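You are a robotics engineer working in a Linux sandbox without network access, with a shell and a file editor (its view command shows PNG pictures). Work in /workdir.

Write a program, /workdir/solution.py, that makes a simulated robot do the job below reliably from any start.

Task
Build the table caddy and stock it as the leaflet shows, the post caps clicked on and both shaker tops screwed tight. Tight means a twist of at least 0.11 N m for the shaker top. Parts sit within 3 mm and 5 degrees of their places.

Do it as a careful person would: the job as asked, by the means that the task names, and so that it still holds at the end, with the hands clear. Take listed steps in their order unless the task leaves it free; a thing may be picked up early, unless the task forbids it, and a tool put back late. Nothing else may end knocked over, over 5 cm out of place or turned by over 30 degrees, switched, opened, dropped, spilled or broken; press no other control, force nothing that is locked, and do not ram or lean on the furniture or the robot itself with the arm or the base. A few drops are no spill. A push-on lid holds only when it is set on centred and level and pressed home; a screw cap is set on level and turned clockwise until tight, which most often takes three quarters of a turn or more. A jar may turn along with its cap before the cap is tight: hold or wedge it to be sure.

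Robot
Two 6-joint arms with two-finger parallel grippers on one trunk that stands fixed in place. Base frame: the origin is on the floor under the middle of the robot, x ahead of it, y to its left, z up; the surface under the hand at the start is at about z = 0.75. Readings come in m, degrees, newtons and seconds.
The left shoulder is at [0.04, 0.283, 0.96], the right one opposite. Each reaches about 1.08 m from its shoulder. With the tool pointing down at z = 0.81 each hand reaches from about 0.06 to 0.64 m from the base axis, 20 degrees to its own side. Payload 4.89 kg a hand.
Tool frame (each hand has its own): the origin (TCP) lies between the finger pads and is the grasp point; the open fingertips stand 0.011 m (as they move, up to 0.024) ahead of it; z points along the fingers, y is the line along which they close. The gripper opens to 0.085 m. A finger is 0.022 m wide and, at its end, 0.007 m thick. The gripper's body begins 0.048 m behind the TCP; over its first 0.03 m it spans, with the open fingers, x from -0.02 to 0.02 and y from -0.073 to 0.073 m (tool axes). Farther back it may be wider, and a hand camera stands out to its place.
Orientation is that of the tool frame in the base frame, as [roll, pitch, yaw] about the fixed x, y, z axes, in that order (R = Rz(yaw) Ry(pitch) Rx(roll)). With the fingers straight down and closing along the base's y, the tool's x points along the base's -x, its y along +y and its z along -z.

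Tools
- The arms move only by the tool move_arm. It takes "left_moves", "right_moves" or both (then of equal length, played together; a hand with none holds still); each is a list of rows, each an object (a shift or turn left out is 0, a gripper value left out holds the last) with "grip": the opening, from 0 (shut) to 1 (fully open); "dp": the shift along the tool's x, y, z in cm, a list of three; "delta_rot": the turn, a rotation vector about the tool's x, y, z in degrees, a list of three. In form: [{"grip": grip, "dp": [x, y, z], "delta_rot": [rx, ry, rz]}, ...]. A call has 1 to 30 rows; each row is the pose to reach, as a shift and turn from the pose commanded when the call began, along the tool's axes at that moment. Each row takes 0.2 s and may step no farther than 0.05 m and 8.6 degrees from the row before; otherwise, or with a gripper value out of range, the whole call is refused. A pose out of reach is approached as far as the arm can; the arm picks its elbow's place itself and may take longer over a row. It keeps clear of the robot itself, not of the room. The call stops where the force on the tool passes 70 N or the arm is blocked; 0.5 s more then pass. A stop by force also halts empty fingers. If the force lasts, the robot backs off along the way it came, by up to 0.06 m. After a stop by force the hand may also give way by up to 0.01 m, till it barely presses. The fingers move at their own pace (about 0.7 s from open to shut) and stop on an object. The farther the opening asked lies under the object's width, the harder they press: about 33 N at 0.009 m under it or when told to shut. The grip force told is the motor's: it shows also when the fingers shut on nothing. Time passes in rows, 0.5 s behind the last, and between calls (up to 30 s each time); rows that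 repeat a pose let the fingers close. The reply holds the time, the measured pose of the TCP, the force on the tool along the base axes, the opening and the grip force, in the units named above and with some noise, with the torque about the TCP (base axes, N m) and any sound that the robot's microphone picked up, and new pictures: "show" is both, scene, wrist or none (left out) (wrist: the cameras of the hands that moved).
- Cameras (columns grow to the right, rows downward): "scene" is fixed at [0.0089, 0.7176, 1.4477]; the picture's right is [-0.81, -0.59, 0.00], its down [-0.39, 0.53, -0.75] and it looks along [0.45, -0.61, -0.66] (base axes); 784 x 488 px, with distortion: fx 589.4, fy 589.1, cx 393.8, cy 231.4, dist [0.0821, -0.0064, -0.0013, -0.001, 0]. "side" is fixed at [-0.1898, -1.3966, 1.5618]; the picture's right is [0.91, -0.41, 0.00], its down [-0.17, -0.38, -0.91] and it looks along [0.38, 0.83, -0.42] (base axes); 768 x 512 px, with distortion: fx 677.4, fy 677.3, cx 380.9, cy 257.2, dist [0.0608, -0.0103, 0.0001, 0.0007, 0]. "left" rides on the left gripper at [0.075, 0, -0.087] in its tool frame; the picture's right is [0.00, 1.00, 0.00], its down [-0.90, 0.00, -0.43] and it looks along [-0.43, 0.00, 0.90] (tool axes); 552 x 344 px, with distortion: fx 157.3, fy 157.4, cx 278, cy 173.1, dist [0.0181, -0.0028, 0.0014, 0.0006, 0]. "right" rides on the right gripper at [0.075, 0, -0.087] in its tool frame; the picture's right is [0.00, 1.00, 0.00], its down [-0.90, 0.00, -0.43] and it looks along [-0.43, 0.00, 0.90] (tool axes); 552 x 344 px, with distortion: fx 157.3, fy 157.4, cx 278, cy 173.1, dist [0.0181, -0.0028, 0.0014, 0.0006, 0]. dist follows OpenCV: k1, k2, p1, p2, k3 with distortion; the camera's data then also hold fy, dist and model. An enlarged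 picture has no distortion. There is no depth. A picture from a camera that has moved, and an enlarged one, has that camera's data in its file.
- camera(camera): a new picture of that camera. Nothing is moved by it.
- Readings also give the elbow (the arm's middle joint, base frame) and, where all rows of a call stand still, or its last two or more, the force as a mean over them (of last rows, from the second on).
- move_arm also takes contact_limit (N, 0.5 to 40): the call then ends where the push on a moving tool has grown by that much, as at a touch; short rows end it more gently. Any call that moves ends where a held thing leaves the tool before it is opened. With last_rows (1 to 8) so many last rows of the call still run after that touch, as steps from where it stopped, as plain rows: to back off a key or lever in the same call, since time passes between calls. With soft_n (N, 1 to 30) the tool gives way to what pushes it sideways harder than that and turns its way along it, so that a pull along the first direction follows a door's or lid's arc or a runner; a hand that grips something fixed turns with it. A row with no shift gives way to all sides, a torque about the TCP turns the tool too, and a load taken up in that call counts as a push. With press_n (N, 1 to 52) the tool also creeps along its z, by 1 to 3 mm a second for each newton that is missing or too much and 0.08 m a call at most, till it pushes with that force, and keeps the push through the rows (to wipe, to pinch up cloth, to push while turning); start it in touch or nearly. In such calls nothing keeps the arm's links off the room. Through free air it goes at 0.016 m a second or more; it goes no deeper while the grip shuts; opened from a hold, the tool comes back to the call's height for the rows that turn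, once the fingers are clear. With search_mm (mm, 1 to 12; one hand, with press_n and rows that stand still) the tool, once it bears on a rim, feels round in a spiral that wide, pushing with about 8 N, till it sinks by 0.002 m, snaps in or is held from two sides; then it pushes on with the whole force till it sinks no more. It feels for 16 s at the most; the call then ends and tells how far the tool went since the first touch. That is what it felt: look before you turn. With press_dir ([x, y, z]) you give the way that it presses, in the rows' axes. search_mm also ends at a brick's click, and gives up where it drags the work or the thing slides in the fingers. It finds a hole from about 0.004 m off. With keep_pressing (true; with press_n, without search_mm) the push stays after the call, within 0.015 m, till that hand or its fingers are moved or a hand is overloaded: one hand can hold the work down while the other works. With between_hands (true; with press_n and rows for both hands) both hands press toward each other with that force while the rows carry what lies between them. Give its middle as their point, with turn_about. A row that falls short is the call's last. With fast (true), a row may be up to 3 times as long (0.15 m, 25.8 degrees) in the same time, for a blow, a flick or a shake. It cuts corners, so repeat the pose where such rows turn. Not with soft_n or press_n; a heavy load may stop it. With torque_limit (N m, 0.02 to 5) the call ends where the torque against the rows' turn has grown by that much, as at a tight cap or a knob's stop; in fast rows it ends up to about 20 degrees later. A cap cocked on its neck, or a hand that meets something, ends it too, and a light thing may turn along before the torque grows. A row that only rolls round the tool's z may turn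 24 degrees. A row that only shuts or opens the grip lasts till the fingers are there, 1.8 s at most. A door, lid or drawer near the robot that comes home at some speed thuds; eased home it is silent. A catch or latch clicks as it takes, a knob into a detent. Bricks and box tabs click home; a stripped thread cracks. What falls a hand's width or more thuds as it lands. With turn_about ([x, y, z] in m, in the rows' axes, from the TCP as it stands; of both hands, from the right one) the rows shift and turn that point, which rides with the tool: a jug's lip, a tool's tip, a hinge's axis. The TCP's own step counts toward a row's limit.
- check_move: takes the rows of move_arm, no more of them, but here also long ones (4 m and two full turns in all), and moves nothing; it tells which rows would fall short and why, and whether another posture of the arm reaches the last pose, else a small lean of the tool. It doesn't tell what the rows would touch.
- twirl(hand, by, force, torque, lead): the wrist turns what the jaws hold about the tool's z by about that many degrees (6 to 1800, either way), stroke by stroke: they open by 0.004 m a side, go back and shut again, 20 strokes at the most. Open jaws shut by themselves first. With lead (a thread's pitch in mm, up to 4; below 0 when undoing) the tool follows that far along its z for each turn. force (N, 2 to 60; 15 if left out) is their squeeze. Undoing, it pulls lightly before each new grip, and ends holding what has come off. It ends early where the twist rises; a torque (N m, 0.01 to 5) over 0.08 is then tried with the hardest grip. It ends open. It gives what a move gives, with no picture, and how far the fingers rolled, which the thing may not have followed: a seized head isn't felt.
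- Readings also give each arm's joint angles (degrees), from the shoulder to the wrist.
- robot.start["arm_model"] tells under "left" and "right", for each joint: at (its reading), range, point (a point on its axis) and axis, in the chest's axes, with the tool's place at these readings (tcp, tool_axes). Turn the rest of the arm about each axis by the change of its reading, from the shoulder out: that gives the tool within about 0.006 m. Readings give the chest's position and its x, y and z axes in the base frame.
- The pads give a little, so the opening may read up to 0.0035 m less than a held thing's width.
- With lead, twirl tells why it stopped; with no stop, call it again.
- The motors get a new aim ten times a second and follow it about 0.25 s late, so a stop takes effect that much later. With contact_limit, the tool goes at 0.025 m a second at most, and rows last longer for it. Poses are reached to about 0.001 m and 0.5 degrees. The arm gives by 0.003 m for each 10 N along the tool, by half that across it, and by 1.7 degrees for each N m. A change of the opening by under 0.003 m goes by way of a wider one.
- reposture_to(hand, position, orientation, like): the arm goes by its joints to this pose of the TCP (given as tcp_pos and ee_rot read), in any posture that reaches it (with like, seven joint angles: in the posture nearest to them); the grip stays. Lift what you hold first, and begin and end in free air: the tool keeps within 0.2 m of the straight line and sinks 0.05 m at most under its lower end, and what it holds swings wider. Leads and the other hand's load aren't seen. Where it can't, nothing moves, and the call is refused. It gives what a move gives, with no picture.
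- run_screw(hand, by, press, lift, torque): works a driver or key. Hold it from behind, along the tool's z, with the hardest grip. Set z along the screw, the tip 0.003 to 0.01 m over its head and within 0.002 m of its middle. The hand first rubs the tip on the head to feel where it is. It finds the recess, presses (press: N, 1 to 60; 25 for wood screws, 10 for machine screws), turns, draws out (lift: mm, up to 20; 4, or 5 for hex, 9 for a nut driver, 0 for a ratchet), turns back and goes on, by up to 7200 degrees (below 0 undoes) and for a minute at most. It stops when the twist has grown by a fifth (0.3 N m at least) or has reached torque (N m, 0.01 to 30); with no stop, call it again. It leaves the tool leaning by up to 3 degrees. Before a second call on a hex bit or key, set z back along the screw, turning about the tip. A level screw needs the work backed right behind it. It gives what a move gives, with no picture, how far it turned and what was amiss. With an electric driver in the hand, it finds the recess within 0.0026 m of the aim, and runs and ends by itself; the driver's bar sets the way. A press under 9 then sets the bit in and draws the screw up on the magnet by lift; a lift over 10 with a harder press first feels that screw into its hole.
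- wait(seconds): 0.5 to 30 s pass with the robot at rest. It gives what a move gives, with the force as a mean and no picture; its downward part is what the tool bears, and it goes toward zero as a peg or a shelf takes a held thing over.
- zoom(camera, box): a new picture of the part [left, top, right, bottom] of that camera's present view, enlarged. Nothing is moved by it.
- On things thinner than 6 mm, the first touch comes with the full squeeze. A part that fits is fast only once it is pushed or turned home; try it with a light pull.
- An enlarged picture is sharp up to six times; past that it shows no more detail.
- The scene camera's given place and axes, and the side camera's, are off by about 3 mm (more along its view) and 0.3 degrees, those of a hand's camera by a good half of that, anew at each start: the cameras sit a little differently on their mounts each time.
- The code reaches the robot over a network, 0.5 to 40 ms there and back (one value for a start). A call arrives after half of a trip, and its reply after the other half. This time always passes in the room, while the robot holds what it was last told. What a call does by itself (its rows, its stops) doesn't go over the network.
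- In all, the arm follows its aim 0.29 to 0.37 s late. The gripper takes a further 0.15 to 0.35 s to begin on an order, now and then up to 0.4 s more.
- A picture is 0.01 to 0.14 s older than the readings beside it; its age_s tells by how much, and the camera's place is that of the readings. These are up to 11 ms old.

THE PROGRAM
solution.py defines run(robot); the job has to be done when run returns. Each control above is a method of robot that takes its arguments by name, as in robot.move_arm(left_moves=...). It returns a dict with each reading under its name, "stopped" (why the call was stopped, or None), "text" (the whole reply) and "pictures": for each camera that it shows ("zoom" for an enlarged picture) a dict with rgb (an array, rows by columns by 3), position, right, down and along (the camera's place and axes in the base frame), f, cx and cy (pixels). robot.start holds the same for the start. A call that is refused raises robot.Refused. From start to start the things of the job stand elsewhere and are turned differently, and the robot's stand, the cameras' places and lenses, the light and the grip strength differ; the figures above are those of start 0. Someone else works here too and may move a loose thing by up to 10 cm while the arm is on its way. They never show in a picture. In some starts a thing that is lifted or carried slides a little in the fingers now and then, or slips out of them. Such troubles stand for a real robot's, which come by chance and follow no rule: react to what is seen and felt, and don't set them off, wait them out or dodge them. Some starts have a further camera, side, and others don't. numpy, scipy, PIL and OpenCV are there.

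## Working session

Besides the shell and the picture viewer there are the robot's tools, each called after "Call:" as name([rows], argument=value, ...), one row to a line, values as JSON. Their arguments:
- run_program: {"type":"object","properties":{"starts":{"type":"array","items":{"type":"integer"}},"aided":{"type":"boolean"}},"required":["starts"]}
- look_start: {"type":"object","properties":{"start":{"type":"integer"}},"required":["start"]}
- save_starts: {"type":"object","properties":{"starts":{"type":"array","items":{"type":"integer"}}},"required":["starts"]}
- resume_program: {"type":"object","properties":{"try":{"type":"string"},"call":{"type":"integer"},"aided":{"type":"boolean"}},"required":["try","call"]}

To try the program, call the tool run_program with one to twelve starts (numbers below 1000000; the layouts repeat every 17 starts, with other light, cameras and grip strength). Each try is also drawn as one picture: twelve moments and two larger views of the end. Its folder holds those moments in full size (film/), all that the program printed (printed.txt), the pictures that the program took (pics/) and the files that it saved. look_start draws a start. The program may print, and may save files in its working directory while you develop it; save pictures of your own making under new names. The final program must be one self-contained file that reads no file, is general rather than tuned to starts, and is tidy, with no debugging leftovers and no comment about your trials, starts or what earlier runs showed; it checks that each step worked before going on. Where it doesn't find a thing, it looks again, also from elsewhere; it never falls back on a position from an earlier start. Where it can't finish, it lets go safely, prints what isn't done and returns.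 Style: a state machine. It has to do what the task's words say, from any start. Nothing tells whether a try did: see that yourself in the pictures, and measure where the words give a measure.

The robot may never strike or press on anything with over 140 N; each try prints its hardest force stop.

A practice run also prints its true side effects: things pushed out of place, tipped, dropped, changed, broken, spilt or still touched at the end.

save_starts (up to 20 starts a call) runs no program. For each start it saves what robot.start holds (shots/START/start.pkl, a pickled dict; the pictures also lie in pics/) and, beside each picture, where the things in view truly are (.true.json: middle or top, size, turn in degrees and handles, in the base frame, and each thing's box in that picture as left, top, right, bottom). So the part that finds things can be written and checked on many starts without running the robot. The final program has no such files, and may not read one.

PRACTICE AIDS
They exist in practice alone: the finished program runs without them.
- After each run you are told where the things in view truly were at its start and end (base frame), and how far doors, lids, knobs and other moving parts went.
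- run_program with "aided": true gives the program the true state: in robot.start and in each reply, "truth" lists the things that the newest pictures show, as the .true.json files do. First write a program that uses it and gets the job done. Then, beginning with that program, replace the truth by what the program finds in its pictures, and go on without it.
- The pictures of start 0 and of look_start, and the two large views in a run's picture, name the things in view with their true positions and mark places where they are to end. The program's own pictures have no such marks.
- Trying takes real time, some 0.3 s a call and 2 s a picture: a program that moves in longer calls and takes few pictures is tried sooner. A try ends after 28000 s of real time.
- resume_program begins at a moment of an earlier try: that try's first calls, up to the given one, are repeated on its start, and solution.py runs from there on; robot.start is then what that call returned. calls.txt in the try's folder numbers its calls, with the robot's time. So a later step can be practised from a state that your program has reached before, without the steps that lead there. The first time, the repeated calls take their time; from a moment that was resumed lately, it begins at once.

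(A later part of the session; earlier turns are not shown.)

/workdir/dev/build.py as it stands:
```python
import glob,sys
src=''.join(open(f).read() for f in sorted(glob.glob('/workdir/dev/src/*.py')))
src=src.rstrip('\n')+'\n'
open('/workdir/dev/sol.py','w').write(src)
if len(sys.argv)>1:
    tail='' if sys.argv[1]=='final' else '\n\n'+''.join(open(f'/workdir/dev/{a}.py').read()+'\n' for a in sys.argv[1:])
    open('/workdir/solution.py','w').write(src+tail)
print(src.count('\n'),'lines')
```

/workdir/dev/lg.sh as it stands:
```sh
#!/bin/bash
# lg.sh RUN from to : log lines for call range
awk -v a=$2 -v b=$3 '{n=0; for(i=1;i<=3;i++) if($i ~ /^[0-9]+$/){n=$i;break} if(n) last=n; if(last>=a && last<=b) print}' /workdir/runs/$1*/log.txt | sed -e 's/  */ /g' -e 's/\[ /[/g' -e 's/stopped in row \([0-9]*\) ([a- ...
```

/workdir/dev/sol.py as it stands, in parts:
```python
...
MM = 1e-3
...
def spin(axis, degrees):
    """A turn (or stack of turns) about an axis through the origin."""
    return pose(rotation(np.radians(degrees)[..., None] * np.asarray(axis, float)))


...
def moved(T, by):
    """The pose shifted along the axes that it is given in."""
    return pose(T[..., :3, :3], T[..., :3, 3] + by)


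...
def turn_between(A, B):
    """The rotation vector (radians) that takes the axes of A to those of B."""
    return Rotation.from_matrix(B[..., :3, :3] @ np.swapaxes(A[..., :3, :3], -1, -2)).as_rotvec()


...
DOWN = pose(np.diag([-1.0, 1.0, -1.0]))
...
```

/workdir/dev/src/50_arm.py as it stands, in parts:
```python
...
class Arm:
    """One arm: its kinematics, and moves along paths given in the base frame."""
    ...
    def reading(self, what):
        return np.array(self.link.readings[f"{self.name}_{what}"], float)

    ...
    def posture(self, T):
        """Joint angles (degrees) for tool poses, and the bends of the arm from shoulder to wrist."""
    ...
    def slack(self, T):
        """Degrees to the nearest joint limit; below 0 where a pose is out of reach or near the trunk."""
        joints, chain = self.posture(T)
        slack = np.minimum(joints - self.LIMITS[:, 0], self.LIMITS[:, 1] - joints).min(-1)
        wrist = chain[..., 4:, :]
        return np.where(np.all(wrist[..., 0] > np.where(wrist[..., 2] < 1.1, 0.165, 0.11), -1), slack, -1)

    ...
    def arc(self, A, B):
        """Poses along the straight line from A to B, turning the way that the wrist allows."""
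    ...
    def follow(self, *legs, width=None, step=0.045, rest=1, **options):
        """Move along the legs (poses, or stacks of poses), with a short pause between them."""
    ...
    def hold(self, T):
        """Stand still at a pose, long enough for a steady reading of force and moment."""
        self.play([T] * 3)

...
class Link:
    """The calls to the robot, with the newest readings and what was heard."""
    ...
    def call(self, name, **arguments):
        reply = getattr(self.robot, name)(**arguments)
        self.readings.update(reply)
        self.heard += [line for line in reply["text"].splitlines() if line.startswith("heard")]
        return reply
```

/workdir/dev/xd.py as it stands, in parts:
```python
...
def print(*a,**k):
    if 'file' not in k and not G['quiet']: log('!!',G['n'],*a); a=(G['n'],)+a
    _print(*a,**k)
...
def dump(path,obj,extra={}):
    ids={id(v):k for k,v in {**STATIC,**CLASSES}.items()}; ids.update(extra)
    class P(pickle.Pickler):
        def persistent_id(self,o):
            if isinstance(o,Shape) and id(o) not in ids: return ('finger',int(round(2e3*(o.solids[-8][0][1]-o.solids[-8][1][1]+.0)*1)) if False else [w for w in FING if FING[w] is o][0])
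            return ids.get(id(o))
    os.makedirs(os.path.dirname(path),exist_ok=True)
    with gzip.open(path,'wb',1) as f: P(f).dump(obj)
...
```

```bash
cd /workdir && grep -v "^    " runs/034_start0/log.txt | sed -n '200,330p' | cut -c1-150
```

```text
 > 568 examine DIVIDER sup 0.71 n 142 d=(-0.5 0.1 0.6) r=(0.0 -0.0 0.1) (479.9 185.6 768.2) yaw 0.3 tilt 0.1 
 > 568 examine CAP sup 0.76 n 135 d=(0.1 0.5 0.8) r=(0.0 0.0 0.3) (426.2 240.7 823.4) yaw -89.5 tilt 0.1 
 > 568 examine CAP sup 0.73 n 123 d=(0.6 0.4 1.0) r=(-0.0 0.0 2.4) (535.1 240.5 823.7) yaw -87.4 tilt 0.1 
 > 568 examine CAP sup 0.70 n 117 d=(0.1 0.2 1.2) r=(0.0 0.0 -8.4) (426.4 12.7 823.7) yaw -98.3 tilt 0.1 
 > 568 examine CAP sup 0.73 n 127 d=(0.4 0.1 1.3) r=(-0.0 -0.0 -7.8) (535.3 12.7 823.9) yaw -97.7 tilt 0.1 
== 568 choose 860s real 668 cpu 79 
== 568 take 860s real 668 cpu 79 salt pot
 > seize salt pot left cost 4.4 open 55 tool (352.8 69.0 829.1) yaw -159.3 tilt 179.9 grasp (0.0 0.0 79.6) yaw 180.0 tilt 180.0
 > 570 still_there SALT sup 0.77 n 155 d=(0.1 -0.2 0.2) r=(-0.1 -0.0 -0.0) (352.6 69.0 749.8) yaw -159.3 tilt 0.1 
== 574 carry 873s real 675 cpu 79 salt pot
== 575 fit 878s real 679 cpu 80 salt pot
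 > 576 refit_load SALT sup 0.77 n 138 d=(-0.1 -0.4 1.0) r=(-0.2 -0.3 -0.0) (456.1 212.1 923.7) yaw 90.2 tilt 0.5 
== 581 choose 893s real 691 cpu 80 salt pot
== 581 take 893s real 691 cpu 80 chilli pot
 > seize chilli pot right cost 5.1 open 55 tool (311.8 -217.4 837.2) yaw -173.0 tilt 179.8 grasp (0.0 0.0 79.6) yaw 180.0 tilt 180.0
 > 583 still_there CHILLI sup 0.60 n 136 d=(0.0 0.1 0.0) r=(0.4 0.0 -0.1) (311.9 -217.2 757.6) yaw -83.1 tilt 0.4 
!! 584 Trouble: the hand met something on its way to the chilli pot.
== 584 recover 901s real 695 cpu 81 chilli pot
== 588 take 906s real 698 cpu 81 chilli pot
 > 592 study CHILLI sup 0.54 n 287 d=(0.2 0.5 -0.3) r=(0.1 -0.5 -0.3) (312.3 -217.3 757.3) yaw -83.2 tilt 0.3 col 0.82
 > seize chilli pot right cost 4.9 open 55 tool (312.0 -216.9 836.9) yaw -173.2 tilt 179.7 grasp (0.0 0.0 79.6) yaw 180.0 tilt 180.0
 > 594 still_there CHILLI sup 0.61 n 136 d=(-0.1 -0.4 0.1) r=(0.2 0.2 -0.1) (311.9 -217.3 757.4) yaw -83.3 tilt 0.4 
== 598 carry 921s real 707 cpu 82 chilli pot
== 600 fit 930s real 714 cpu 82 chilli pot
 > 603 refit_base BASE sup 0.53 n 476 d=(0.5 0.4 -0.0) r=(0.0 0.0 -0.1) (480.9 126.5 749.6) yaw -89.9 tilt 0.1 
 > 605 refit_load CHILLI sup 0.46 n 213 d=(-0.5 -0.2 0.8) r=(0.2 -0.0 0.4) (503.8 209.8 924.2) yaw 0.3 tilt 0.3 
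== 610 choose 948s real 728 cpu 83 chilli pot
== 610 take 948s real 728 cpu 83 pepper pot
 > seize pepper pot left cost 3.8 open 55 tool (343.2 198.0 829.6) yaw 100.7 tilt 180.0 grasp (0.0 0.0 79.6) yaw 180.0 tilt 180.0
 > 613 still_there PEPPER sup 0.56 n 154 d=(0.1 -0.2 -0.1) r=(0.0 -0.1 -1.2) (343.3 197.8 749.9) yaw 9.6 tilt 0.1 
== 617 carry 966s real 740 cpu 86 pepper pot
== 618 fit 972s real 744 cpu 86 pepper pot
 > 619 refit_load PEPPER sup 0.50 n 138 d=(-0.0 -0.2 -0.5) r=(-0.1 0.6 0.1) (455.8 42.3 923.4) yaw -179.8 tilt 0.7 
== 624 choose 988s real 755 cpu 86 pepper pot
== 624 take 988s real 755 cpu 86 toothpick pot
 > seize toothpick pot right cost 9.8 open 55 tool (324.7 -380.3 829.5) yaw 150.5 tilt 170.0 grasp (6.7 0.0 79.4) yaw 180.0 tilt 170.0
 > 626 still_there PICKS sup 0.58 n 110 d=(0.2 -0.7 0.1) r=(0.1 -0.1 0.2) (318.3 -376.5 750.3) yaw -119.3 tilt 0.2 
== 630 carry 999s real 763 cpu 87 toothpick pot
== 633 fit 1011s real 773 cpu 87 toothpick pot
 > 634 refit_load PICKS sup 0.71 n 105 d=(-0.6 -0.9 0.6) r=(-0.6 -0.3 -0.1) (505.9 40.3 925.6) yaw 0.2 tilt 0.7 
== 634 carry 1011s real 773 cpu 88 toothpick pot
 > 635 refit_load PICKS sup 0.67 n 104 d=(-0.3 0.0 0.0) r=(-0.1 0.7 0.0) (505.6 40.4 925.6) yaw 0.2 tilt 0.7 
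== 639 choose 1021s real 781 cpu 88 toothpick pot
== 639 take 1021s real 781 cpu 88 toothpick pot
 > 644 study PICKS sup 0.54 n 215 d=(0.2 0.1 -0.7) r=(0.3 -0.1 90.0) (358.7 38.1 750.1) yaw 90.1 tilt 0.2 col 0.42
 > seize toothpick pot left cost 3.6 open 55 tool (358.7 37.9 829.7) yaw -179.9 tilt 179.8 grasp (0.0 0.0 79.6) yaw 180.0 tilt 180.0
 > 646 still_there PICKS sup 0.66 n 116 d=(-0.0 -0.3 0.2) r=(0.1 0.1 0.1) (359.0 38.1 750.3) yaw 90.1 tilt 0.1 
== 650 carry 1043s real 795 cpu 90 toothpick pot
== 651 fit 1047s real 798 cpu 90 toothpick pot
 > 654 refit_base BASE sup 0.58 n 350 d=(-0.5 -0.6 -0.0) r=(-0.0 0.0 -0.2) (480.3 127.0 749.6) yaw -90.1 tilt 0.1 
 > 656 refit_load PICKS sup 0.57 n 189 d=(0.4 0.0 0.0) r=(0.0 0.0 0.0) (506.3 41.7 924.0) yaw 0.0 tilt 0.3 
== 661 choose 1068s real 816 cpu 91 toothpick pot
== 661 inspect 1068s real 816 cpu 91 
 > 668 refit_base BASE sup 0.47 n 646 d=(0.1 0.4 -0.1) r=(-0.0 0.0 0.1) (480.7 126.9 749.5) yaw -90.0 tilt 0.1 
 > 668 examine DIVIDER sup 0.82 n 152 d=(-1.3 0.2 0.0) r=(-0.0 0.0 0.0) (479.5 68.6 767.4) yaw 0.0 tilt 0.2 
 > 668 examine DIVIDER sup 0.69 n 138 d=(-0.7 0.7 0.0) r=(-0.0 -0.0 0.4) (480.1 186.1 767.5) yaw 0.4 tilt 0.2 
 > 668 examine CHILLI sup 0.55 n 144 d=(-1.3 0.8 0.5) r=(-0.0 -0.0 -0.3) (507.1 212.6 768.0) yaw -90.3 tilt 0.2 
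 > 668 examine PICKS sup 0.56 n 291 d=(-0.4 0.7 1.0) r=(-0.0 -0.0 0.1) (507.0 42.9 768.5) yaw -89.9 tilt 0.2 
 > 668 examine SALT sup 0.74 n 248 d=(-0.7 0.2 0.6) r=(-0.0 0.1 0.4) (455.4 212.1 768.1) yaw -89.6 tilt 0.2 
 > 668 examine PEPPER sup 0.61 n 358 d=(0.6 -0.1 0.5) r=(-0.1 -0.1 1.1) (455.0 41.9 767.9) yaw -88.9 tilt 0.2 
== 668 choose 1078s real 824 cpu 93 
== 668 take 1078s real 824 cpu 93 shaker top
 > seize shaker top right cost 3.0 open 49 tool (314.8 -13.3 782.8) yaw -107.1 tilt 161.9 grasp (0.0 0.0 29.6) yaw 180.0 tilt 180.0
 > 671 still_there TOP sup 0.68 n 130 d=(-0.3 -0.0 0.0) r=(-0.0 0.1 0.2) (315.0 -22.6 754.8) yaw 150.1 tilt 18.1 
== 675 carry 1096s real 834 cpu 94 shaker top
== 676 fit 1102s real 839 cpu 94 shaker top
 > 677 refit_load TOP sup 0.71 n 111 d=(-1.0 -0.5 0.5) r=(-1.6 0.6 0.0) (457.4 212.2 919.0) yaw 179.6 tilt 1.5 
 > 746 turn_back SALT sup 0.79 n 26 d=(-0.2 1.2 0.7) r=(-0.0 0.0 3.4) (454.7 212.5 768.2) yaw -122.6 tilt 0.2 
== 749 choose 1260s real 1054 cpu 95 shaker top
== 749 take 1260s real 1054 cpu 95 shaker top
 > seize shaker top left cost 5.3 open 49 tool (314.0 -282.2 786.9) yaw 5.0 tilt 179.9 grasp (0.0 0.0 29.6) yaw 180.0 tilt 180.0
 > 754 still_there TOP sup 0.69 n 113 d=(0.0 0.1 0.0) r=(0.0 -0.0 1.9) (313.9 -282.2 757.4) yaw -173.0 tilt 0.1 
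!! 755 Trouble: the hand met something on its way to the shaker top.
== 755 recover 1279s real 1063 cpu 95 shaker top
== 759 take 1284s real 1065 cpu 96 shaker top
 > 763 study TOP sup 0.83 n 123 d=(-0.1 -0.5 -0.3) r=(-0.5 0.2 -0.6) (314.1 -281.6 757.1) yaw -175.6 tilt 0.6 col 0.48
 > seize shaker top left cost 4.4 open 49 tool (314.0 -282.0 786.6) yaw 4.4 tilt 179.4 grasp (0.0 0.0 29.6) yaw 180.0 tilt 180.0
 > 765 still_there TOP sup 0.71 n 111 d=(-0.1 0.2 0.1) r=(0.0 -0.0 0.8) (314.1 -281.8 757.2) yaw -174.8 tilt 0.6 
== 769 carry 1302s real 1078 cpu 98 shaker top
== 771 fit 1312s real 1089 cpu 99 shaker top
 > 774 refit_base BASE sup 0.48 n 260 d=(-0.1 2.1 0.0) r=(0.0 -0.0 -0.6) (482.8 127.0 749.5) yaw -90.6 tilt 0.2 
 > 776 refit_load TOP sup 0.72 n 201 d=(-0.1 -0.3 0.6) r=(-0.4 0.1 -0.0) (454.4 43.0 919.6) yaw 119.8 tilt 0.4 
 > 877 turn_back PEPPER sup 0.62 n 37 d=(0.8 -0.4 0.3) r=(-0.0 0.0 1.8) (453.9 40.8 767.7) yaw -124.8 tilt 0.4 
== 880 choose 1521s real 1351 cpu 106 shaker top
== 880 inspect 1521s real 1351 cpu 106 
 > 886 refit_base BASE sup 0.50 n 503 d=(0.4 -2.2 -0.1) r=(0.0 -0.0 0.5) (480.6 126.6 749.4) yaw -90.1 tilt 0.4 
 > 886 examine DIVIDER sup 0.78 n 137 d=(1.4 0.4 0.3) r=(0.0 -0.0 -4.3) (482.0 68.4 767.7) yaw -4.4 tilt 0.7 
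 > 886 examine DIVIDER sup 0.71 n 186 d=(1.2 0.1 0.2) r=(0.0 -0.0 2.0) (481.9 185.2 767.6) yaw 2.0 tilt 0.7 
 > 886 examine CHILLI sup 0.54 n 250 d=(-1.3 0.9 0.7) r=(-0.0 -0.0 -0.4) (507.2 212.2 768.2) yaw -90.5 tilt 0.7 
 > 886 examine PICKS sup 0.45 n 122 d=(-0.2 0.6 2.5) r=(0.0 -0.0 -9.9) (506.6 42.3 769.9) yaw -99.9 tilt 0.7 
 > 886 examine SALT sup 0.77 n 131 d=(-1.8 -0.3 0.4) r=(0.0 -0.0 -5.6) (454.8 212.8 767.8) yaw -95.7 tilt 0.7 
 > 886 examine PEPPER sup 0.54 n 97 d=(-0.2 -0.6 2.2) r=(0.0 -0.0 -32.1) (454.2 42.4 769.5) yaw -122.1 tilt 0.7 
 > 886 examine TOP sup 0.66 n 271 d=(1.7 -1.1 0.7) r=(-0.0 0.0 -7.2) (453.7 40.5 834.2) yaw -97.2 tilt 0.7 
 > 886 examine TOP sup 0.68 n 356 d=(-1.9 -0.2 0.3) r=(-0.0 -0.0 -2.0) (454.8 212.8 833.9) yaw -92.0 tilt 0.7 
== 886 adjust 1526s real 1357 cpu 108 
!! 886 Trouble: the divider is out of place and cannot be gripped.
== 886 recover 1526s real 1357 cpu 109 
== 890 choose 1533s real 1360 cpu 109 
== 890 inspect 1533s real 1360 cpu 109 
 > 896 refit_base BASE sup 0.56 n 520 d=(-0.2 0.1 -0.0) r=(0.0 0.0 0.1) (480.7 126.7 749.4) yaw -90.0 tilt 0.7 
 > 896 examine DIVIDER sup 0.80 n 124 d=(1.2 0.3 0.3) r=(0.0 0.0 -4.3) (481.9 68.5 767.7) yaw -4.4 tilt 1.2 
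 > 896 examine DIVIDER sup 0.72 n 195 d=(1.2 0.1 0.4) r=(0.0 -0.0 2.0) (481.9 185.3 767.9) yaw 2.0 tilt 1.2 
 > 896 examine CHILLI sup 0.56 n 247 d=(-1.2 0.9 1.2) r=(-0.0 -0.0 -0.4) (507.2 212.3 768.7) yaw -90.5 tilt 1.2 
 > 896 examine PICKS sup 0.43 n 122 d=(0.8 1.1 0.6) r=(0.0 -0.0 -2.5) (507.4 41.5 768.0) yaw -92.5 tilt 1.2 
 > 896 examine SALT sup 0.78 n 135 d=(-1.8 -0.3 0.9) r=(0.0 0.0 -5.7) (454.9 213.0 768.3) yaw -95.7 tilt 1.2 
 > 896 examine PEPPER sup 0.45 n 110 d=(6.0 0.7 0.6) r=(0.0 -0.0 -1.4) (455.8 36.3 767.9) yaw -91.4 tilt 1.2 
 > 896 examine TOP sup 0.70 n 271 d=(1.6 -1.2 1.1) r=(-0.0 0.0 -4.0) (453.8 40.7 834.6) yaw -94.0 tilt 1.2 
 > 896 examine TOP sup 0.68 n 359 d=(-1.8 -0.2 0.8) r=(-0.1 -0.0 -0.9) (454.9 212.9 834.4) yaw -90.9 tilt 1.2 
== 896 adjust 1537s real 1365 cpu 111 
!! 896 Trouble: the divider is out of place and cannot be gripped.
== 896 recover 1537s real 1365 cpu 111 
== 900 choose 1544s real 1368 cpu 111 
== 900 inspect 1544s real 1368 cpu 111 
 > 906 refit_base BASE sup 0.58 n 496 d=(0.3 0.2 -0.0) r=(0.0 0.0 -0.0) (480.9 126.4 749.4) yaw -90.0 tilt 1.2 
 > 906 examine DIVIDER sup 0.75 n 146 d=(1.2 0.3 0.1) r=(0.0 0.0 -4.3) (482.0 68.3 767.4) yaw -4.3 tilt 2.0 
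 > 906 examine DIVIDER sup 0.72 n 197 d=(1.2 0.2 0.3) r=(0.0 -0.0 2.0) (482.1 185.1 767.7) yaw 2.0 tilt 2.0 
 > 906 examine CHILLI sup 0.54 n 248 d=(-1.2 0.9 1.2) r=(-0.0 -0.0 -0.3) (507.4 212.0 768.6) yaw -90.4 tilt 2.0 
 > 906 examine PICKS sup 0.45 n 123 d=(0.8 1.1 0.4) r=(0.0 -0.0 -2.3) (507.5 41.2 767.8) yaw -92.3 tilt 2.0 
 > 906 examine SALT sup 0.77 n 135 d=(-1.9 -0.3 0.8) r=(0.0 -0.0 -5.6) (455.1 212.8 768.2) yaw -95.7 tilt 2.0 
 > 906 examine PEPPER sup 0.48 n 109 d=(6.2 0.9 -0.0) r=(0.0 0.0 -0.8) (456.1 35.8 767.3) yaw -90.8 tilt 2.0 
 > 906 examine TOP sup 0.71 n 262 d=(1.6 -1.2 0.9) r=(-0.0 0.0 -1.3) (454.0 40.4 834.3) yaw -91.3 tilt 2.0 
 > 906 examine TOP sup 0.67 n 360 d=(-1.9 -0.2 0.7) r=(-0.1 -0.0 0.6) (455.1 212.7 834.2) yaw -89.5 tilt 2.0 
== 906 adjust 1549s real 1374 cpu 113 
!! 906 Trouble: the divider is out of place and cannot be gripped.
== 906 recover 1549s real 1374 cpu 113 
== 910 choose 1556s real 1377 cpu 114 
== 910 inspect 1556s real 1377 cpu 114 
 > 916 refit_base BASE sup 0.52 n 514 d=(-0.3 -0.2 -0.1) r=(0.0 0.0 -0.1) (480.7 126.7 749.3) yaw -90.1 tilt 2.0 
 > 916 examine DIVIDER sup 0.73 n 147 d=(1.3 0.2 0.1) r=(0.0 -0.0 -4.2) (481.9 68.5 767.3) yaw -4.3 tilt 3.5 
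 > 916 examine DIVIDER sup 0.71 n 187 d=(1.0 0.1 -0.1) r=(0.0 -0.0 2.0) (481.8 185.3 767.2) yaw 1.9 tilt 3.5 
 > 916 examine CHILLI sup 0.54 n 248 d=(-1.4 0.9 0.7) r=(-0.0 -0.0 -0.8) (507.3 212.4 768.0) yaw -90.9 tilt 3.5 
```

```bash
cd /workdir && sed -n '460,468p' runs/034_start0/calls.txt | cut -c1-400; ls dev dev/old; dev/lg.sh 034 100 180 170 | head -120
```

```text
460 672.7 s move_arm
461 674.7 s move_arm
462 680.4 s move_arm
463 680.5 s zoom
464 684.8 s move_arm
465 686.0 s move_arm
466 687.2 s move_arm
467 688.5 s move_arm
468 690.0 s move_arm
dev:
__pycache__
build.py
core0.py
dv.py
fake.py
lg.sh
lib0.py
m_base.py
m_items.py
m_plan.py
mont.py
off.py
old
pics.py
rect.py
sol.py
src
xd.py

dev/old:
x0.py
x1.py
x10.py
x11.py
x12.py
x13.py
x14.py
x15.py
x2.py
x3.py
x4.py
x5.py
x6.py
x7.py
x8.py
x9.py
xc.py
xd.py
 > 100 study CARTON sup 0.62 n 220 d=(0.4 -0.2 -2.4) r=(0.2 0.2 0.1) (428.2 -81.3 757.6) yaw 163.6 tilt 0.1 col 0.96
 101 146.1 r 3 True [587.5 -75.1 1000.6] err [1.4 0.2 0.3] [-0.1 -0. -0.1] F=[-0.2 -0.3 0.9] M=[0.02 0. 0.02] w=85.4 
 103 148.1 r 6 True [616.1 53.5 1000.5] err [-1.1 -0.1 0.2] [0.1 -0.2 -0.2] F=[0.4 -0.5 0.2] M=[0.01 0.01 0.01] w=85.4 
 > 104 study CAP sup 0.81 n 126 d=(1.3 0.8 -0.4) r=(0.3 -0.8 49.3) (581.8 -78.5 749.7) yaw 105.9 tilt 0.0 col 0.90
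 105 150.4 r 6 True [476.7 55.6 982. ] err [1.2 1.6 1.6] [0.1 0.4 0.1] F=[-0.2 -0.4 0.1] M=[0. -0.01 0.01] w=85.4 
 107 152.4 r 6 True [406.6 -52.5 917.2] err [0.7 -0.3 -0.3] [-0.2 -0.1 0. ] F=[0.8 -0.2 -1.2] M=[0.01 -0.02 0.01] w=85.4 
 > 108 study TOP sup 0.77 n 264 d=(0.4 0.9 13.9) r=(17.9 -173.7 12.5) (314.8 -22.5 754.7) yaw 149.9 tilt 18.1 col 0.73
 109 154.7 r 5 True [341.4 -115.3 1000.1] err [1.8 -0.8 -1.6] [-0. -0.1 -0.1] F=[0. -0.6 0.2] M=[-0.01 -0.02 0. ] w=85.4 
 111 156.7 r 6 True [423.8 -258.9 982.3] err [0.2 1.2 1.2] [-0.1 -0.1 -0.1] F=[-0.6 -0.8 0.5] M=[-0.02 -0.04 -0.03] w=85.4 
 > 112 study CHILLI sup 0.52 n 288 d=(-0.6 0.7 -0.5) r=(0.2 0.0 1.9) (311.8 -217.2 757.6) yaw -83.0 tilt 0.2 col 0.80
 113 158.3 r 3 True [422.9 -261.5 1007.5] err [-0.9 -0. 0.8] [-0.1 -0.1 -0.1] F=[-0.7 -0.1 0.4] M=[-0.03 0.03 -0.05] w=85.4 
 115 160.4 r 7 True [305.3 -128. 918.7] err [-2.1 0.5 1.1] [0.3 0. 0.2] F=[-0.5 -0.1 0.7] M=[0. 0. -0.03] w=85.4 
 > 116 study TOP sup 0.53 n 231 d=(0.2 0.0 12.8) r=(-4.7 -178.1 3.6) (314.0 -282.1 757.3) yaw -175.0 tilt 0.1 col 0.89
 117 162.1 r 3 True [319. -130.1 933.1] err [-0.3 -0.6 1. ] [-0.4 0.1 0.2] F=[0.2 0.2 -0.3] M=[0. 0.03 -0.01] w=85.4 
 119 163.9 r 5 True [320.2 -21.5 931.8] err [0.9 -0.1 -0.3] [0.1 0. 0.2] F=[0.2 0.2 0.2] M=[-0.02 -0.04 -0.02] w=85.4 
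 > 120 study CAP sup 0.80 n 125 d=(0.6 1.1 -1.0) r=(-0.4 -1.6 3.5) (263.7 -129.8 749.3) yaw 91.4 tilt 0.0 col 0.93
 121 166.3 r 7 True [407.5 -187.5 973.9] err [-1.9 -0.2 -0.8] [0. 0.1 -0.2] F=[0.5 0.4 -0.4] M=[0.01 0.01 0.02] w=85.4 
 123 168.2 r 6 True [527.1 -267.1 1000.4] err [1.5 -0.7 -0.4] [-0.2 0.1 -0.1] F=[-0.4 0.3 0.1] M=[0.01 0.01 0.01] w=85.4 
 > 124 study CAP sup 0.79 n 127 d=(0.6 1.6 -1.1) r=(2.0 0.2 -5.4) (427.0 -363.0 749.3) yaw 45.1 tilt 0.0 col 0.95
== 124 choose 168s real 137 cpu 48 
== 124 take 168s real 137 cpu 48 long board
 125 172.5 l 16 True [396.6 513.2 950.9] err [-0.8 -1.3 -4.1] [0.1 0.1 0.3] F=[0. -0.2 1.1] M=[0.03 -0.01 -0.02] w=85.2 
 127 175.0 l 9 True [411.8 362. 993.6] err [0.4 0.6 3. ] [0. 0. -0.3] F=[0.1 -0.2 -0.7] M=[0.02 -0.02 -0.01] w=85.2 
 > 128 study LONG sup 0.80 n 285 d=(0.1 0.4 -0.2) r=(0.1 0.0 -0.0) (431.4 397.0 757.4) yaw -4.6 tilt 0.1 col 0.68
 > seize long board left cost 2.7 open 19 tool (431.4 396.9 812.8) yaw -4.6 tilt 179.9 grasp (0.0 0.0 55.4) yaw 180.0 tilt 180.0
 129 178.1 l 10 w19 True [429.4 396.3 882.2] err [-2. -0.5 -0.6] [0. 0.1 -0. ] F=[0.1 -0.2 -0.7] M=[-0.05 0.02 -0.03] w=19.6 
 > 130 still_there LONG sup 0.95 n 50 d=(0.0 0.1 0.0) r=(0.0 0.0 0.0) (431.4 397.1 757.4) yaw -4.5 tilt 0.1 
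 131 182.4 l 18 contact=4 True [432.2 397. 813.3] err [0.8 0.1 0.5] [0. -0. -0.] F=[-0.6 0.3 0.8] M=[0.02 0. 0. ] w=19.6 
 132 183.3 l 1 True [432. 396.9 813.3] err [0.6 -0. 0.5] [0. -0. -0.] F=[0.3 0.6 -0.9] M=[0.01 -0.01 -0.02] w=19.6 
 133 184.6 l 1 w0 True [432. 397. 812.5] err [0.4 0.1 -0.5] [0. -0. 0.4] F=[-0.2 -0.9 0.8] M=[0. 0.01 0.02] w=5.1 
 134 189.3 l 20 True [431.4 397.1 1028.5] err [-0.2 0.2 -0.5] [0. 0.1 0.5] F=[-0.2 -0.6 -0.5] M=[-0.01 0. 0.02] w=5.1 
== 134 carry 189s real 149 cpu 48 long board
 135 193.1 l 15 True [534.2 125.5 914.3] err [-0.5 1.1 1.4] [0. -0.1 0. ] F=[-0.3 -0.2 -0.6] M=[0.01 0.02 0.02] w=5.1 
== 135 fit 193s real 152 cpu 48 long board
 136 196.4 r 12 True [298.1 49.2 1047.3] err [0.7 0.7 1.7] [0. -0. 0.2] F=[-0.1 1.5 0.3] M=[0. 0.01 -0.07] w=85.4 
 > 138 refit_base BASE sup 0.66 n 945 d=(0.1 -0.0 -0.1) r=(-0.0 0.0 -0.1) (480.2 125.1 749.7) yaw -90.4 tilt 0.0 
 > 140 refit_load LONG sup 0.91 n 139 d=(-0.2 -0.5 0.2) r=(-0.1 -0.0 -0.1) (534.8 125.8 859.4) yaw 89.6 tilt 0.2 
 141 197.7 l 2 True [534.2 124.3 914.3] err [-0. -0.2 0.1] [0. -0.2 -0. ] F=[-0.2 0.2 -0.2] M=[0.02 0.02 -0.02] w=5.1 
 142 200.2 l 9 contact=4 True [534.3 124.4 880.1] err [0.1 -0.1 0.5] [0. -0.2 -0. ] F=[-1.2 1.2 0. ] M=[0.01 -0.02 -0.01] w=5.1 
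 143 201.5 l 3 True [534.3 124.4 880.3] err [0.1 -0.1 0.5] [0. -0.1 -0. ] F=[0.7 0.5 0.1] M=[-0.01 -0.01 0. ] w=5.1 
 144 202.8 l 3 True [534.9 123.7 878.4] err [0.7 -0.8 -0.1] [0. -0.2 -0. ] F=[1.1 0.6 0. ] M=[0.02 -0.01 0. ] w=5.1 
 145 204.0 l 3 True [534.8 123.7 877.2] err [0.6 -0.8 -0.2] [0. -0.2 -0. ] F=[-0.4 -0.8 -0.2] M=[0.02 0. -0.01] w=5.1 
 146 205.3 l 3 True [534.9 123.7 876.1] err [0.7 -0.8 -0.2] [-0.3 0.2 -0. ] F=[0.5 -0.5 0.6] M=[0.02 0. -0.03] w=5.1 
 147 206.6 l 3 True [534.8 123.7 875. ] err [0.6 -0.8 -0.2] [-0.3 0.2 -0. ] F=[0.3 -0.5 -0.8] M=[0. 0.05 -0.01] w=5.1 
 148 207.9 l 3 True [534.2 123.7 873.6] err [-0. -0.8 -0.5] [-0.3 0.2 -0. ] F=[-0.1 0.1 0.2] M=[-0.01 0. 0. ] w=5.1 
 149 211.6 l 14 contact=6 False [533.8 124.7 822.1] err [-0.4 0.2 2. ] [0. -0.2 -0. ] F=[0.4 -1.1 0.3] M=[0. -0.01 0.02] w=5.1 STOP14 touch
 150 213.3 l 1 w10 True [533.7 124.7 822.1] err [-0.1 0. 0. ] [0. 0. 0.] F=[-0.4 0.6 -0.3] M=[0. 0. -0.02] w=9.9 
 151 215.6 l 8 True [533.6 124.6 894.5] err [-0.2 -0.1 0.4] [0. 0. 0.] F=[-0.1 0.8 -0.6] M=[0.01 -0.04 0.01] w=9.9 
== 151 choose 216s real 169 cpu 49 long board
== 151 take 216s real 169 cpu 49 long board
 152 219.9 l 17 True [468.1 563.1 954. ] err [2.5 -0.2 -1. ] [-0.1 0.2 -0.1] F=[0.6 0. -0.2] M=[0.01 0.01 -0.02] w=9.9 
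 154 222.1 l 7 True [451.2 424.4 997.2] err [-1.7 -0.1 2.4] [0.1 -0. -0. ] F=[0.7 0.1 0.3] M=[-0.02 -0.01 0.03] w=9.9 
 > 155 study LONG sup 0.68 n 287 d=(-0.3 0.2 0.7) r=(-0.0 0.0 0.1) (434.5 439.6 758.2) yaw -4.5 tilt 0.0 col 0.85
 > seize long board left cost 4.4 open 19 tool (508.2 433.9 813.6) yaw -4.5 tilt 180.0 grasp (74.0 0.0 55.4) yaw 0.0 tilt 180.0
 156 225.8 l 13 w19 True [508.6 435.3 887.9] err [0.3 1.4 -1.7] [0. -0. -0.1] F=[0.5 -0.7 -0.5] M=[0. 0.05 -0.01] w=18.7 
 > 157 still_there LONG sup 0.89 n 74 d=(0.2 0.3 0.0) r=(-0.0 0.0 -0.1) (434.7 439.9 758.2) yaw -4.6 tilt 0.1 
 158 230.3 l 19 contact=4 True [508.9 433.4 813.7] err [0.7 -0.5 0.1] [0. 0.1 -0.1] F=[0.1 -0.2 -1.1] M=[0.01 -0.02 -0.03] w=18.7 
 159 231.2 l 1 True [508.2 434.1 813.4] err [-0. 0.2 -0.2] [0. -0. -0.1] F=[-0.5 0. 0.4] M=[-0.02 0.06 0.01] w=18.7 
 160 232.7 l 1 w0 True [508.2 434.1 813.4] err [-0. 0.1 -0.1] [0. 0.1 0.4] F=[-0.3 0.4 0.6] M=[-0.01 -0.08 -0.02] w=4.9 
 161 237.6 l 21 True [508.1 433.5 1047.5] err [-0.1 -0.5 -0. ] [0. -0. 0.4] F=[0.3 0. 0. ] M=[0.01 -0.04 0.04] w=4.9 
== 161 carry 238s real 182 cpu 50 long board
 162 242.1 r 18 True [381.9 -551.5 1098.3] err [1.9 -1.5 -1.7] [0.2 0.1 -0.1] F=[-0.4 -0.3 -0.2] M=[0.01 -0.02 -0.01] w=85.4 
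 163 245.9 l 15 True [423.3 51.1 913.3] err [-1.9 -0.5 0.2] [-0.3 0.1 0.2] F=[0.5 0.5 0.9] M=[-0.06 0.01 0.02] w=4.9 
== 163 fit 246s real 188 cpu 50 long board
 164 250.1 r 15 True [684.9 -90.5 1066.1] err [-3.3 1.9 2.7] [-0.1 -0.2 -0. ] F=[-0.7 0.4 0.4] M=[-0.05 0. 0.03] w=85.4 
 > 166 refit_base BASE sup 0.60 n 1111 d=(-0.5 1.3 -0.1) r=(0.0 -0.0 -0.0) (481.5 125.6 749.6) yaw -90.4 tilt 0.0 
 > 168 refit_load LONG sup 0.69 n 191 d=(-0.2 0.5 -1.6) r=(0.4 -0.1 -0.1) (424.0 124.9 855.9) yaw -90.3 tilt 0.5 
 169 251.6 l 2 True [426.3 51.9 912.9] err [-0.1 0.2 -0.4] [-0.1 0.1 -0.4] F=[-0.1 0.3 -0.3] M=[-0.01 0.06 -0.03] w=4.9 
 170 253.8 l 8 contact=4 True [427.1 52.2 882.6] err [0.7 0.5 1. ] [0.1 -0.2 -0.1] F=[-0.3 -0.9 0.1] M=[-0.06 -0.01 0. ] w=4.9 
 171 255.1 l 3 True [427.5 52.2 882.4] err [0.9 0.3 0.5] [0.1 -0.1 -0. ] F=[-0.2 -0.3 0.4] M=[-0.05 0.03 0.02] w=4.9 
 172 256.4 l 3 True [427.7 52. 881.3] err [1.3 0.3 0.8] [0.1 -0.1 -0.1] F=[0. 0.1 0.5] M=[-0.02 -0.02 0.01] w=4.9 
 173 257.7 l 3 True [427. 51.6 879.1] err [0.6 -0.1 -0.3] [0.1 -0.1 -0.1] F=[0.8 -0.4 0. ] M=[-0.02 -0.04 -0.02] w=4.9 
 174 258.9 l 3 True [427. 51.6 879.2] err [0.6 -0.1 0.9] [0.1 -0.1 -0.1] F=[-0.7 0.6 -0.1] M=[-0.02 0.01 -0.01] w=4.9 
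 175 260.2 l 3 True [427. 51.5 878.8] err [0.6 -0.2 1.6] [0. -0.1 -0.1] F=[0.3 0.4 3. ] M=[0.06 0.02 0.07] w=4.9 
 176 261.5 l 3 True [426.3 52.5 878.9] err [0.2 0.5 0.2] [0.1 -0.1 -0.1] F=[0.5 -0.5 0. ] M=[-0.04 0. 0.01] w=4.9 
 177 262.8 l 3 True [426.5 52.5 877.8] err [0.4 0.5 0.2] [0.1 -0.1 -0.1] F=[-0.7 -0.7 0.2] M=[0.02 0.03 0.02] w=4.9 
 178 264.1 l 3 True [426.2 52.4 877.2] err [0.1 0.4 0.7] [0.1 -0. -0.1] F=[-1.4 -0.5 1.9] M=[0.01 0.05 0.02] w=4.9 
 179 266.2 l 14 contact=6 False [425.4 51. 854.3] err [-0.7 -1. 32.2] [0.5 -0.1 -0.2] F=[-1. -1.8 -1.5] M=[0.02 0.07 -0.06] w=4.9 STOP8 touch
!! 179 Trouble: the long board does not go down to its place.
== 179 recover 266s real 205 cpu 51 long board
 180 267.1 l 1 w0 True [425.8 51.5 855.3] err [0.4 0.5 1. ] [-0.2 0.5 0.1] F=[-2.1 -2.5 -0.4] M=[0.05 0.07 0.05] w=4.9 
```

```bash
cd /workdir && grep -n "_track\|def run" dev/old/x1[0-5].py | head; cat > dev/x16.py <<'EOF'
def run(robot):
    np.set_printoptions(precision=2,suppress=True,linewidth=200)
    Arm._track=lambda s,d:None
    L=Link(robot); a=Arm(L,'left'); rng=np.random.default_rng(1); rec=[]
    def show(tag):
        rec.append((tag,a.aim.copy(),a.tcp,a.reading('joint angles')))
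        print(tag,(a.aim[:3,3]*1e3).round(1),'err',((a.tcp-a.aim)[:3,3]*1e3).round(1),np.degrees(turn_between(a.aim,a.tcp)).round(2),a.reading('ee_rot'),a.reading('joint angles'),(a.reading('joint angles')[[0,1,3,4,5,6]]-a.posture(a.aim)[0]).round(1))
    show('start')
    for k in range(14):
        while 1:
            T=moved(spin(Z,rng.uniform(-120,120))@spin(Y,rng.uniform(-20,20))@DOWN,rng.uniform((.33,.1,1.0),(.55,.5,1.1)))
            if a.slack(a.arc(a.aim,T)).min()>5: break
        a.follow(a.arc(a.aim,T),rest=2); show('long')
        if k<5:
            L.call('wait',seconds=1.5); show(' wait')
        a.hold(a.aim); show(' hold')
        if k>=5:
            a.follow(moved(a.aim,-.04*Z),step=.004,rest=0,contact_limit=4); show(' ease')
    a.follow(a.arc(a.aim,moved(DOWN,(.45,.2,1.0))),rest=2); show('long')
    for d,n in ((.3*X,8),(-.3*X,8),(.3*Y,8),(-1.1*Z,8)):
        for k in range(n):
            a.hold(moved(a.aim,d*MM)); show(' step')
    import pickle; pickle.dump(rec,open('rec.pkl','wb'))
EOF
python3 dev/build.py x16
```

```text
dev/old/x10.py:5:def run(robot):
dev/old/x11.py:5:def run(robot):
dev/old/x12.py:5:def run(robot):
dev/old/x13.py:5:def run(robot):
dev/old/x14.py:9:def run(robot):
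dev/old/x15.py:9:def run(robot):
2032 lines
```

Call:
run_program(starts=[0], aided=true)

```text
start 0: the program ran to its end; ended at 137 s after 75 calls; force stops 0; side effects: none; picture: runs/035_start0/film.png
truly, at the start (base frame, m): caddy base middle [0.48, 0.125, 0.791], turned -90.0 degrees; handle board middle [0.438, 0.48, 0.833], turned -5.0 degrees; long board middle [0.435, 0.44, 0.785], turned -5.0 degrees; end board middle [0.36, 0.359, 0.785], turned -5.0 degrees; cross divider middle [0.357, 0.316, 0.785], turned -5.0 degrees; long board middle [0.431, 0.397, 0.785], turned -5.0 degrees; end board middle [0.496, 0.349, 0.785], turned -5.0 degrees; cross divider middle [0.492, 0.306, 0.785], turned -5.0 degrees; salt pot middle [0.353, 0.069, 0.789], turned 111.0 degrees; pepper pot middle [0.343, 0.198, 0.789], turned 100.0 degrees; chilli pot middle [0.312, -0.217, 0.797], turned -173.0 degrees; toothpick pot middle [0.319, -0.377, 0.79], turned 61.0 degrees; sugar sachet carton middle [0.428, -0.081, 0.792], turned -16.0 degrees; cream napkin wad middle [0.525, -0.095, 0.81], turned -90.0 degrees; post cap middle [0.582, -0.079, 0.757], turned 101.0 degrees; post cap middle [0.427, -0.363, 0.757], turned -73.0 degrees
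truly, at the end (base frame, m): caddy base middle [0.48, 0.125, 0.791], turned -90.0 degrees; handle board middle [0.438, 0.48, 0.833], turned -5.0 degrees; long board middle [0.435, 0.44, 0.785], turned -5.0 degrees; end board middle [0.36, 0.359, 0.785], turned -5.0 degrees; cross divider middle [0.357, 0.316, 0.785], turned -5.0 degrees; long board middle [0.431, 0.397, 0.785], turned -5.0 degrees; end board middle [0.496, 0.349, 0.785], turned -5.0 degrees; cross divider middle [0.492, 0.306, 0.785], turned -5.0 degrees; salt pot middle [0.353, 0.069, 0.789], turned 111.0 degrees; pepper pot middle [0.343, 0.198, 0.789], turned 100.0 degrees; chilli pot middle [0.312, -0.217, 0.797], turned -173.0 degrees; toothpick pot middle [0.319, -0.377, 0.79], turned 61.0 degrees; sugar sachet carton middle [0.428, -0.081, 0.792], turned -16.0 degrees; cream napkin wad middle [0.525, -0.095, 0.81], turned -90.0 degrees; post cap middle [0.582, -0.079, 0.757], turned 101.0 degrees; post cap middle [0.427, -0.363, 0.757], turned -73.0 degrees
1 179.9] [ 12.2  -5.2   0.  116.4 111.2  90.2  12. ] [ 0.2 -0.   0.1  0.1  0.2  0. ]
 step [ 450.   200.6 1000. ] err [-1.2  0.1 -0.1] [ 0.2 -0.1 -0.1] [179.8   0.1 179.9] [ 12.1  -5.4   0.  116.5 111.1  90.2  11.9] [ 0.2 -0.2  0.2 -0.   0.2 -0. ]
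 step [ 450.   200.9 1000. ] err [-0.4  0.5 -0.3] [ 0.2 -0.1 -0.1] [179.8   0.1 179.9] [ 12.   -5.3   0.  116.4 111.2  90.2  11.8] [ 0.1 -0.1  0.1  0.1  0.2 -0.1]
 step [ 450.   201.2 1000. ] err [-0.4  0.2 -0.3] [ 0.2 -0.1 -0.1] [179.8   0.1 179.9] [ 12.   -5.3   0.  116.4 111.2  90.2  11.8] [ 0.2 -0.   0.   0.1  0.2 -0. ]
 step [ 450.   201.5 1000. ] err [-0.4 -0.1 -0.3] [ 0.2 -0.1 -0.1] [179.8   0.1 179.9] [ 12.   -5.3   0.  116.4 111.2  90.2  11.8] [ 0.2 -0.   0.   0.1  0.2 -0. ]
 step [ 450.   201.8 1000. ] err [-0.2  0.4  0.5] [ 0.2 -0.1 -0.1] [179.8   0.1 179.9] [ 11.8  -5.4   0.  116.4 111.   90.2  11.7] [ 0.  -0.1 -0.  -0.1  0.2 -0.1]
 step [ 450.   202.1 1000. ] err [-0.2  0.1  0.5] [ 0.2 -0.1 -0.1] [179.8   0.1 179.9] [ 11.8  -5.4   0.  116.4 111.   90.2  11.7] [ 0.1 -0.1 -0.  -0.1  0.2 -0. ]
 step [ 450.   202.4 1000. ] err [-0.2 -0.2  0.5] [ 0.2 -0.1 -0.1] [179.8   0.1 179.9] [ 11.8  -5.4   0.  116.4 111.   90.2  11.7] [ 0.1 -0.1 -0.  -0.1  0.2  0. ]
 step [450.  202.4 998.9] err [-0.3  0.   0.6] [ 0.2 -0.1 -0.1] [179.8   0.1 179.9] [ 11.8  -5.3   0.  116.5 111.2  90.2  11.7] [ 0.1 -0.  -0.1 -0.1  0.2  0. ]
 step [450.  202.4 997.8] err [ 0.2 -0.4  0. ] [ 0.2 -0.1 -0.1] [179.8   0.1 179.9] [ 11.9  -5.2   0.  116.6 111.5  90.2  11.7] [ 0.2  0.  -0.1  0.   0.2  0. ]
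 step [450.  202.4 996.7] err [ 0.1 -0.4  0.3] [ 0.2 -0.1 -0.1] [179.8   0.1 179.9] [ 11.9  -5.1   0.  116.7 111.6  90.2  11.7] [ 0.2  0.1 -0.1 -0.   0.2  0. ]
 step [450.  202.4 995.6] err [-0.1 -0.5 -0.5] [ 0.2 -0.1 -0.1] [179.8   0.1 179.9] [ 11.9  -5.    0.  116.9 111.9  90.2  11.7] [ 0.2  0.1 -0.   0.1  0.2  0. ]
 step [450.  202.4 994.5] err [-0.1 -0.5  0.7] [ 0.2 -0.1 -0.1] [179.8   0.1 179.9] [ 11.9  -5.    0.  116.9 111.9  90.2  11.7] [ 0.2  0.  -0.1 -0.1  0.2  0. ]
 step [450.  202.4 993.4] err [ 0.1 -0.6  0.5] [ 0.2 -0.1 -0.1] [179.8   0.1 179.9] [ 11.9  -4.9   0.  117.1 112.2  90.2  11.7] [ 0.2  0.1 -0.   0.   0.2  0. ]
 step [450.  202.4 992.3] err [-0.1 -0.5  0.2] [ 0.2 -0.1 -0.1] [179.8   0.1 179.9] [ 11.9  -4.9   0.  117.2 112.3  90.2  11.7] [ 0.2  0.  -0.1 -0.1  0.2  0. ]
 step [450.  202.4 991.2] err [ 0.  -0.5 -0.3] [ 0.2 -0.1 -0.1] [179.8   0.1 179.9] [ 11.9  -4.8   0.  117.4 112.6  90.2  11.7] [0.2 0.1 0.  0.1 0.2 0. ]
```

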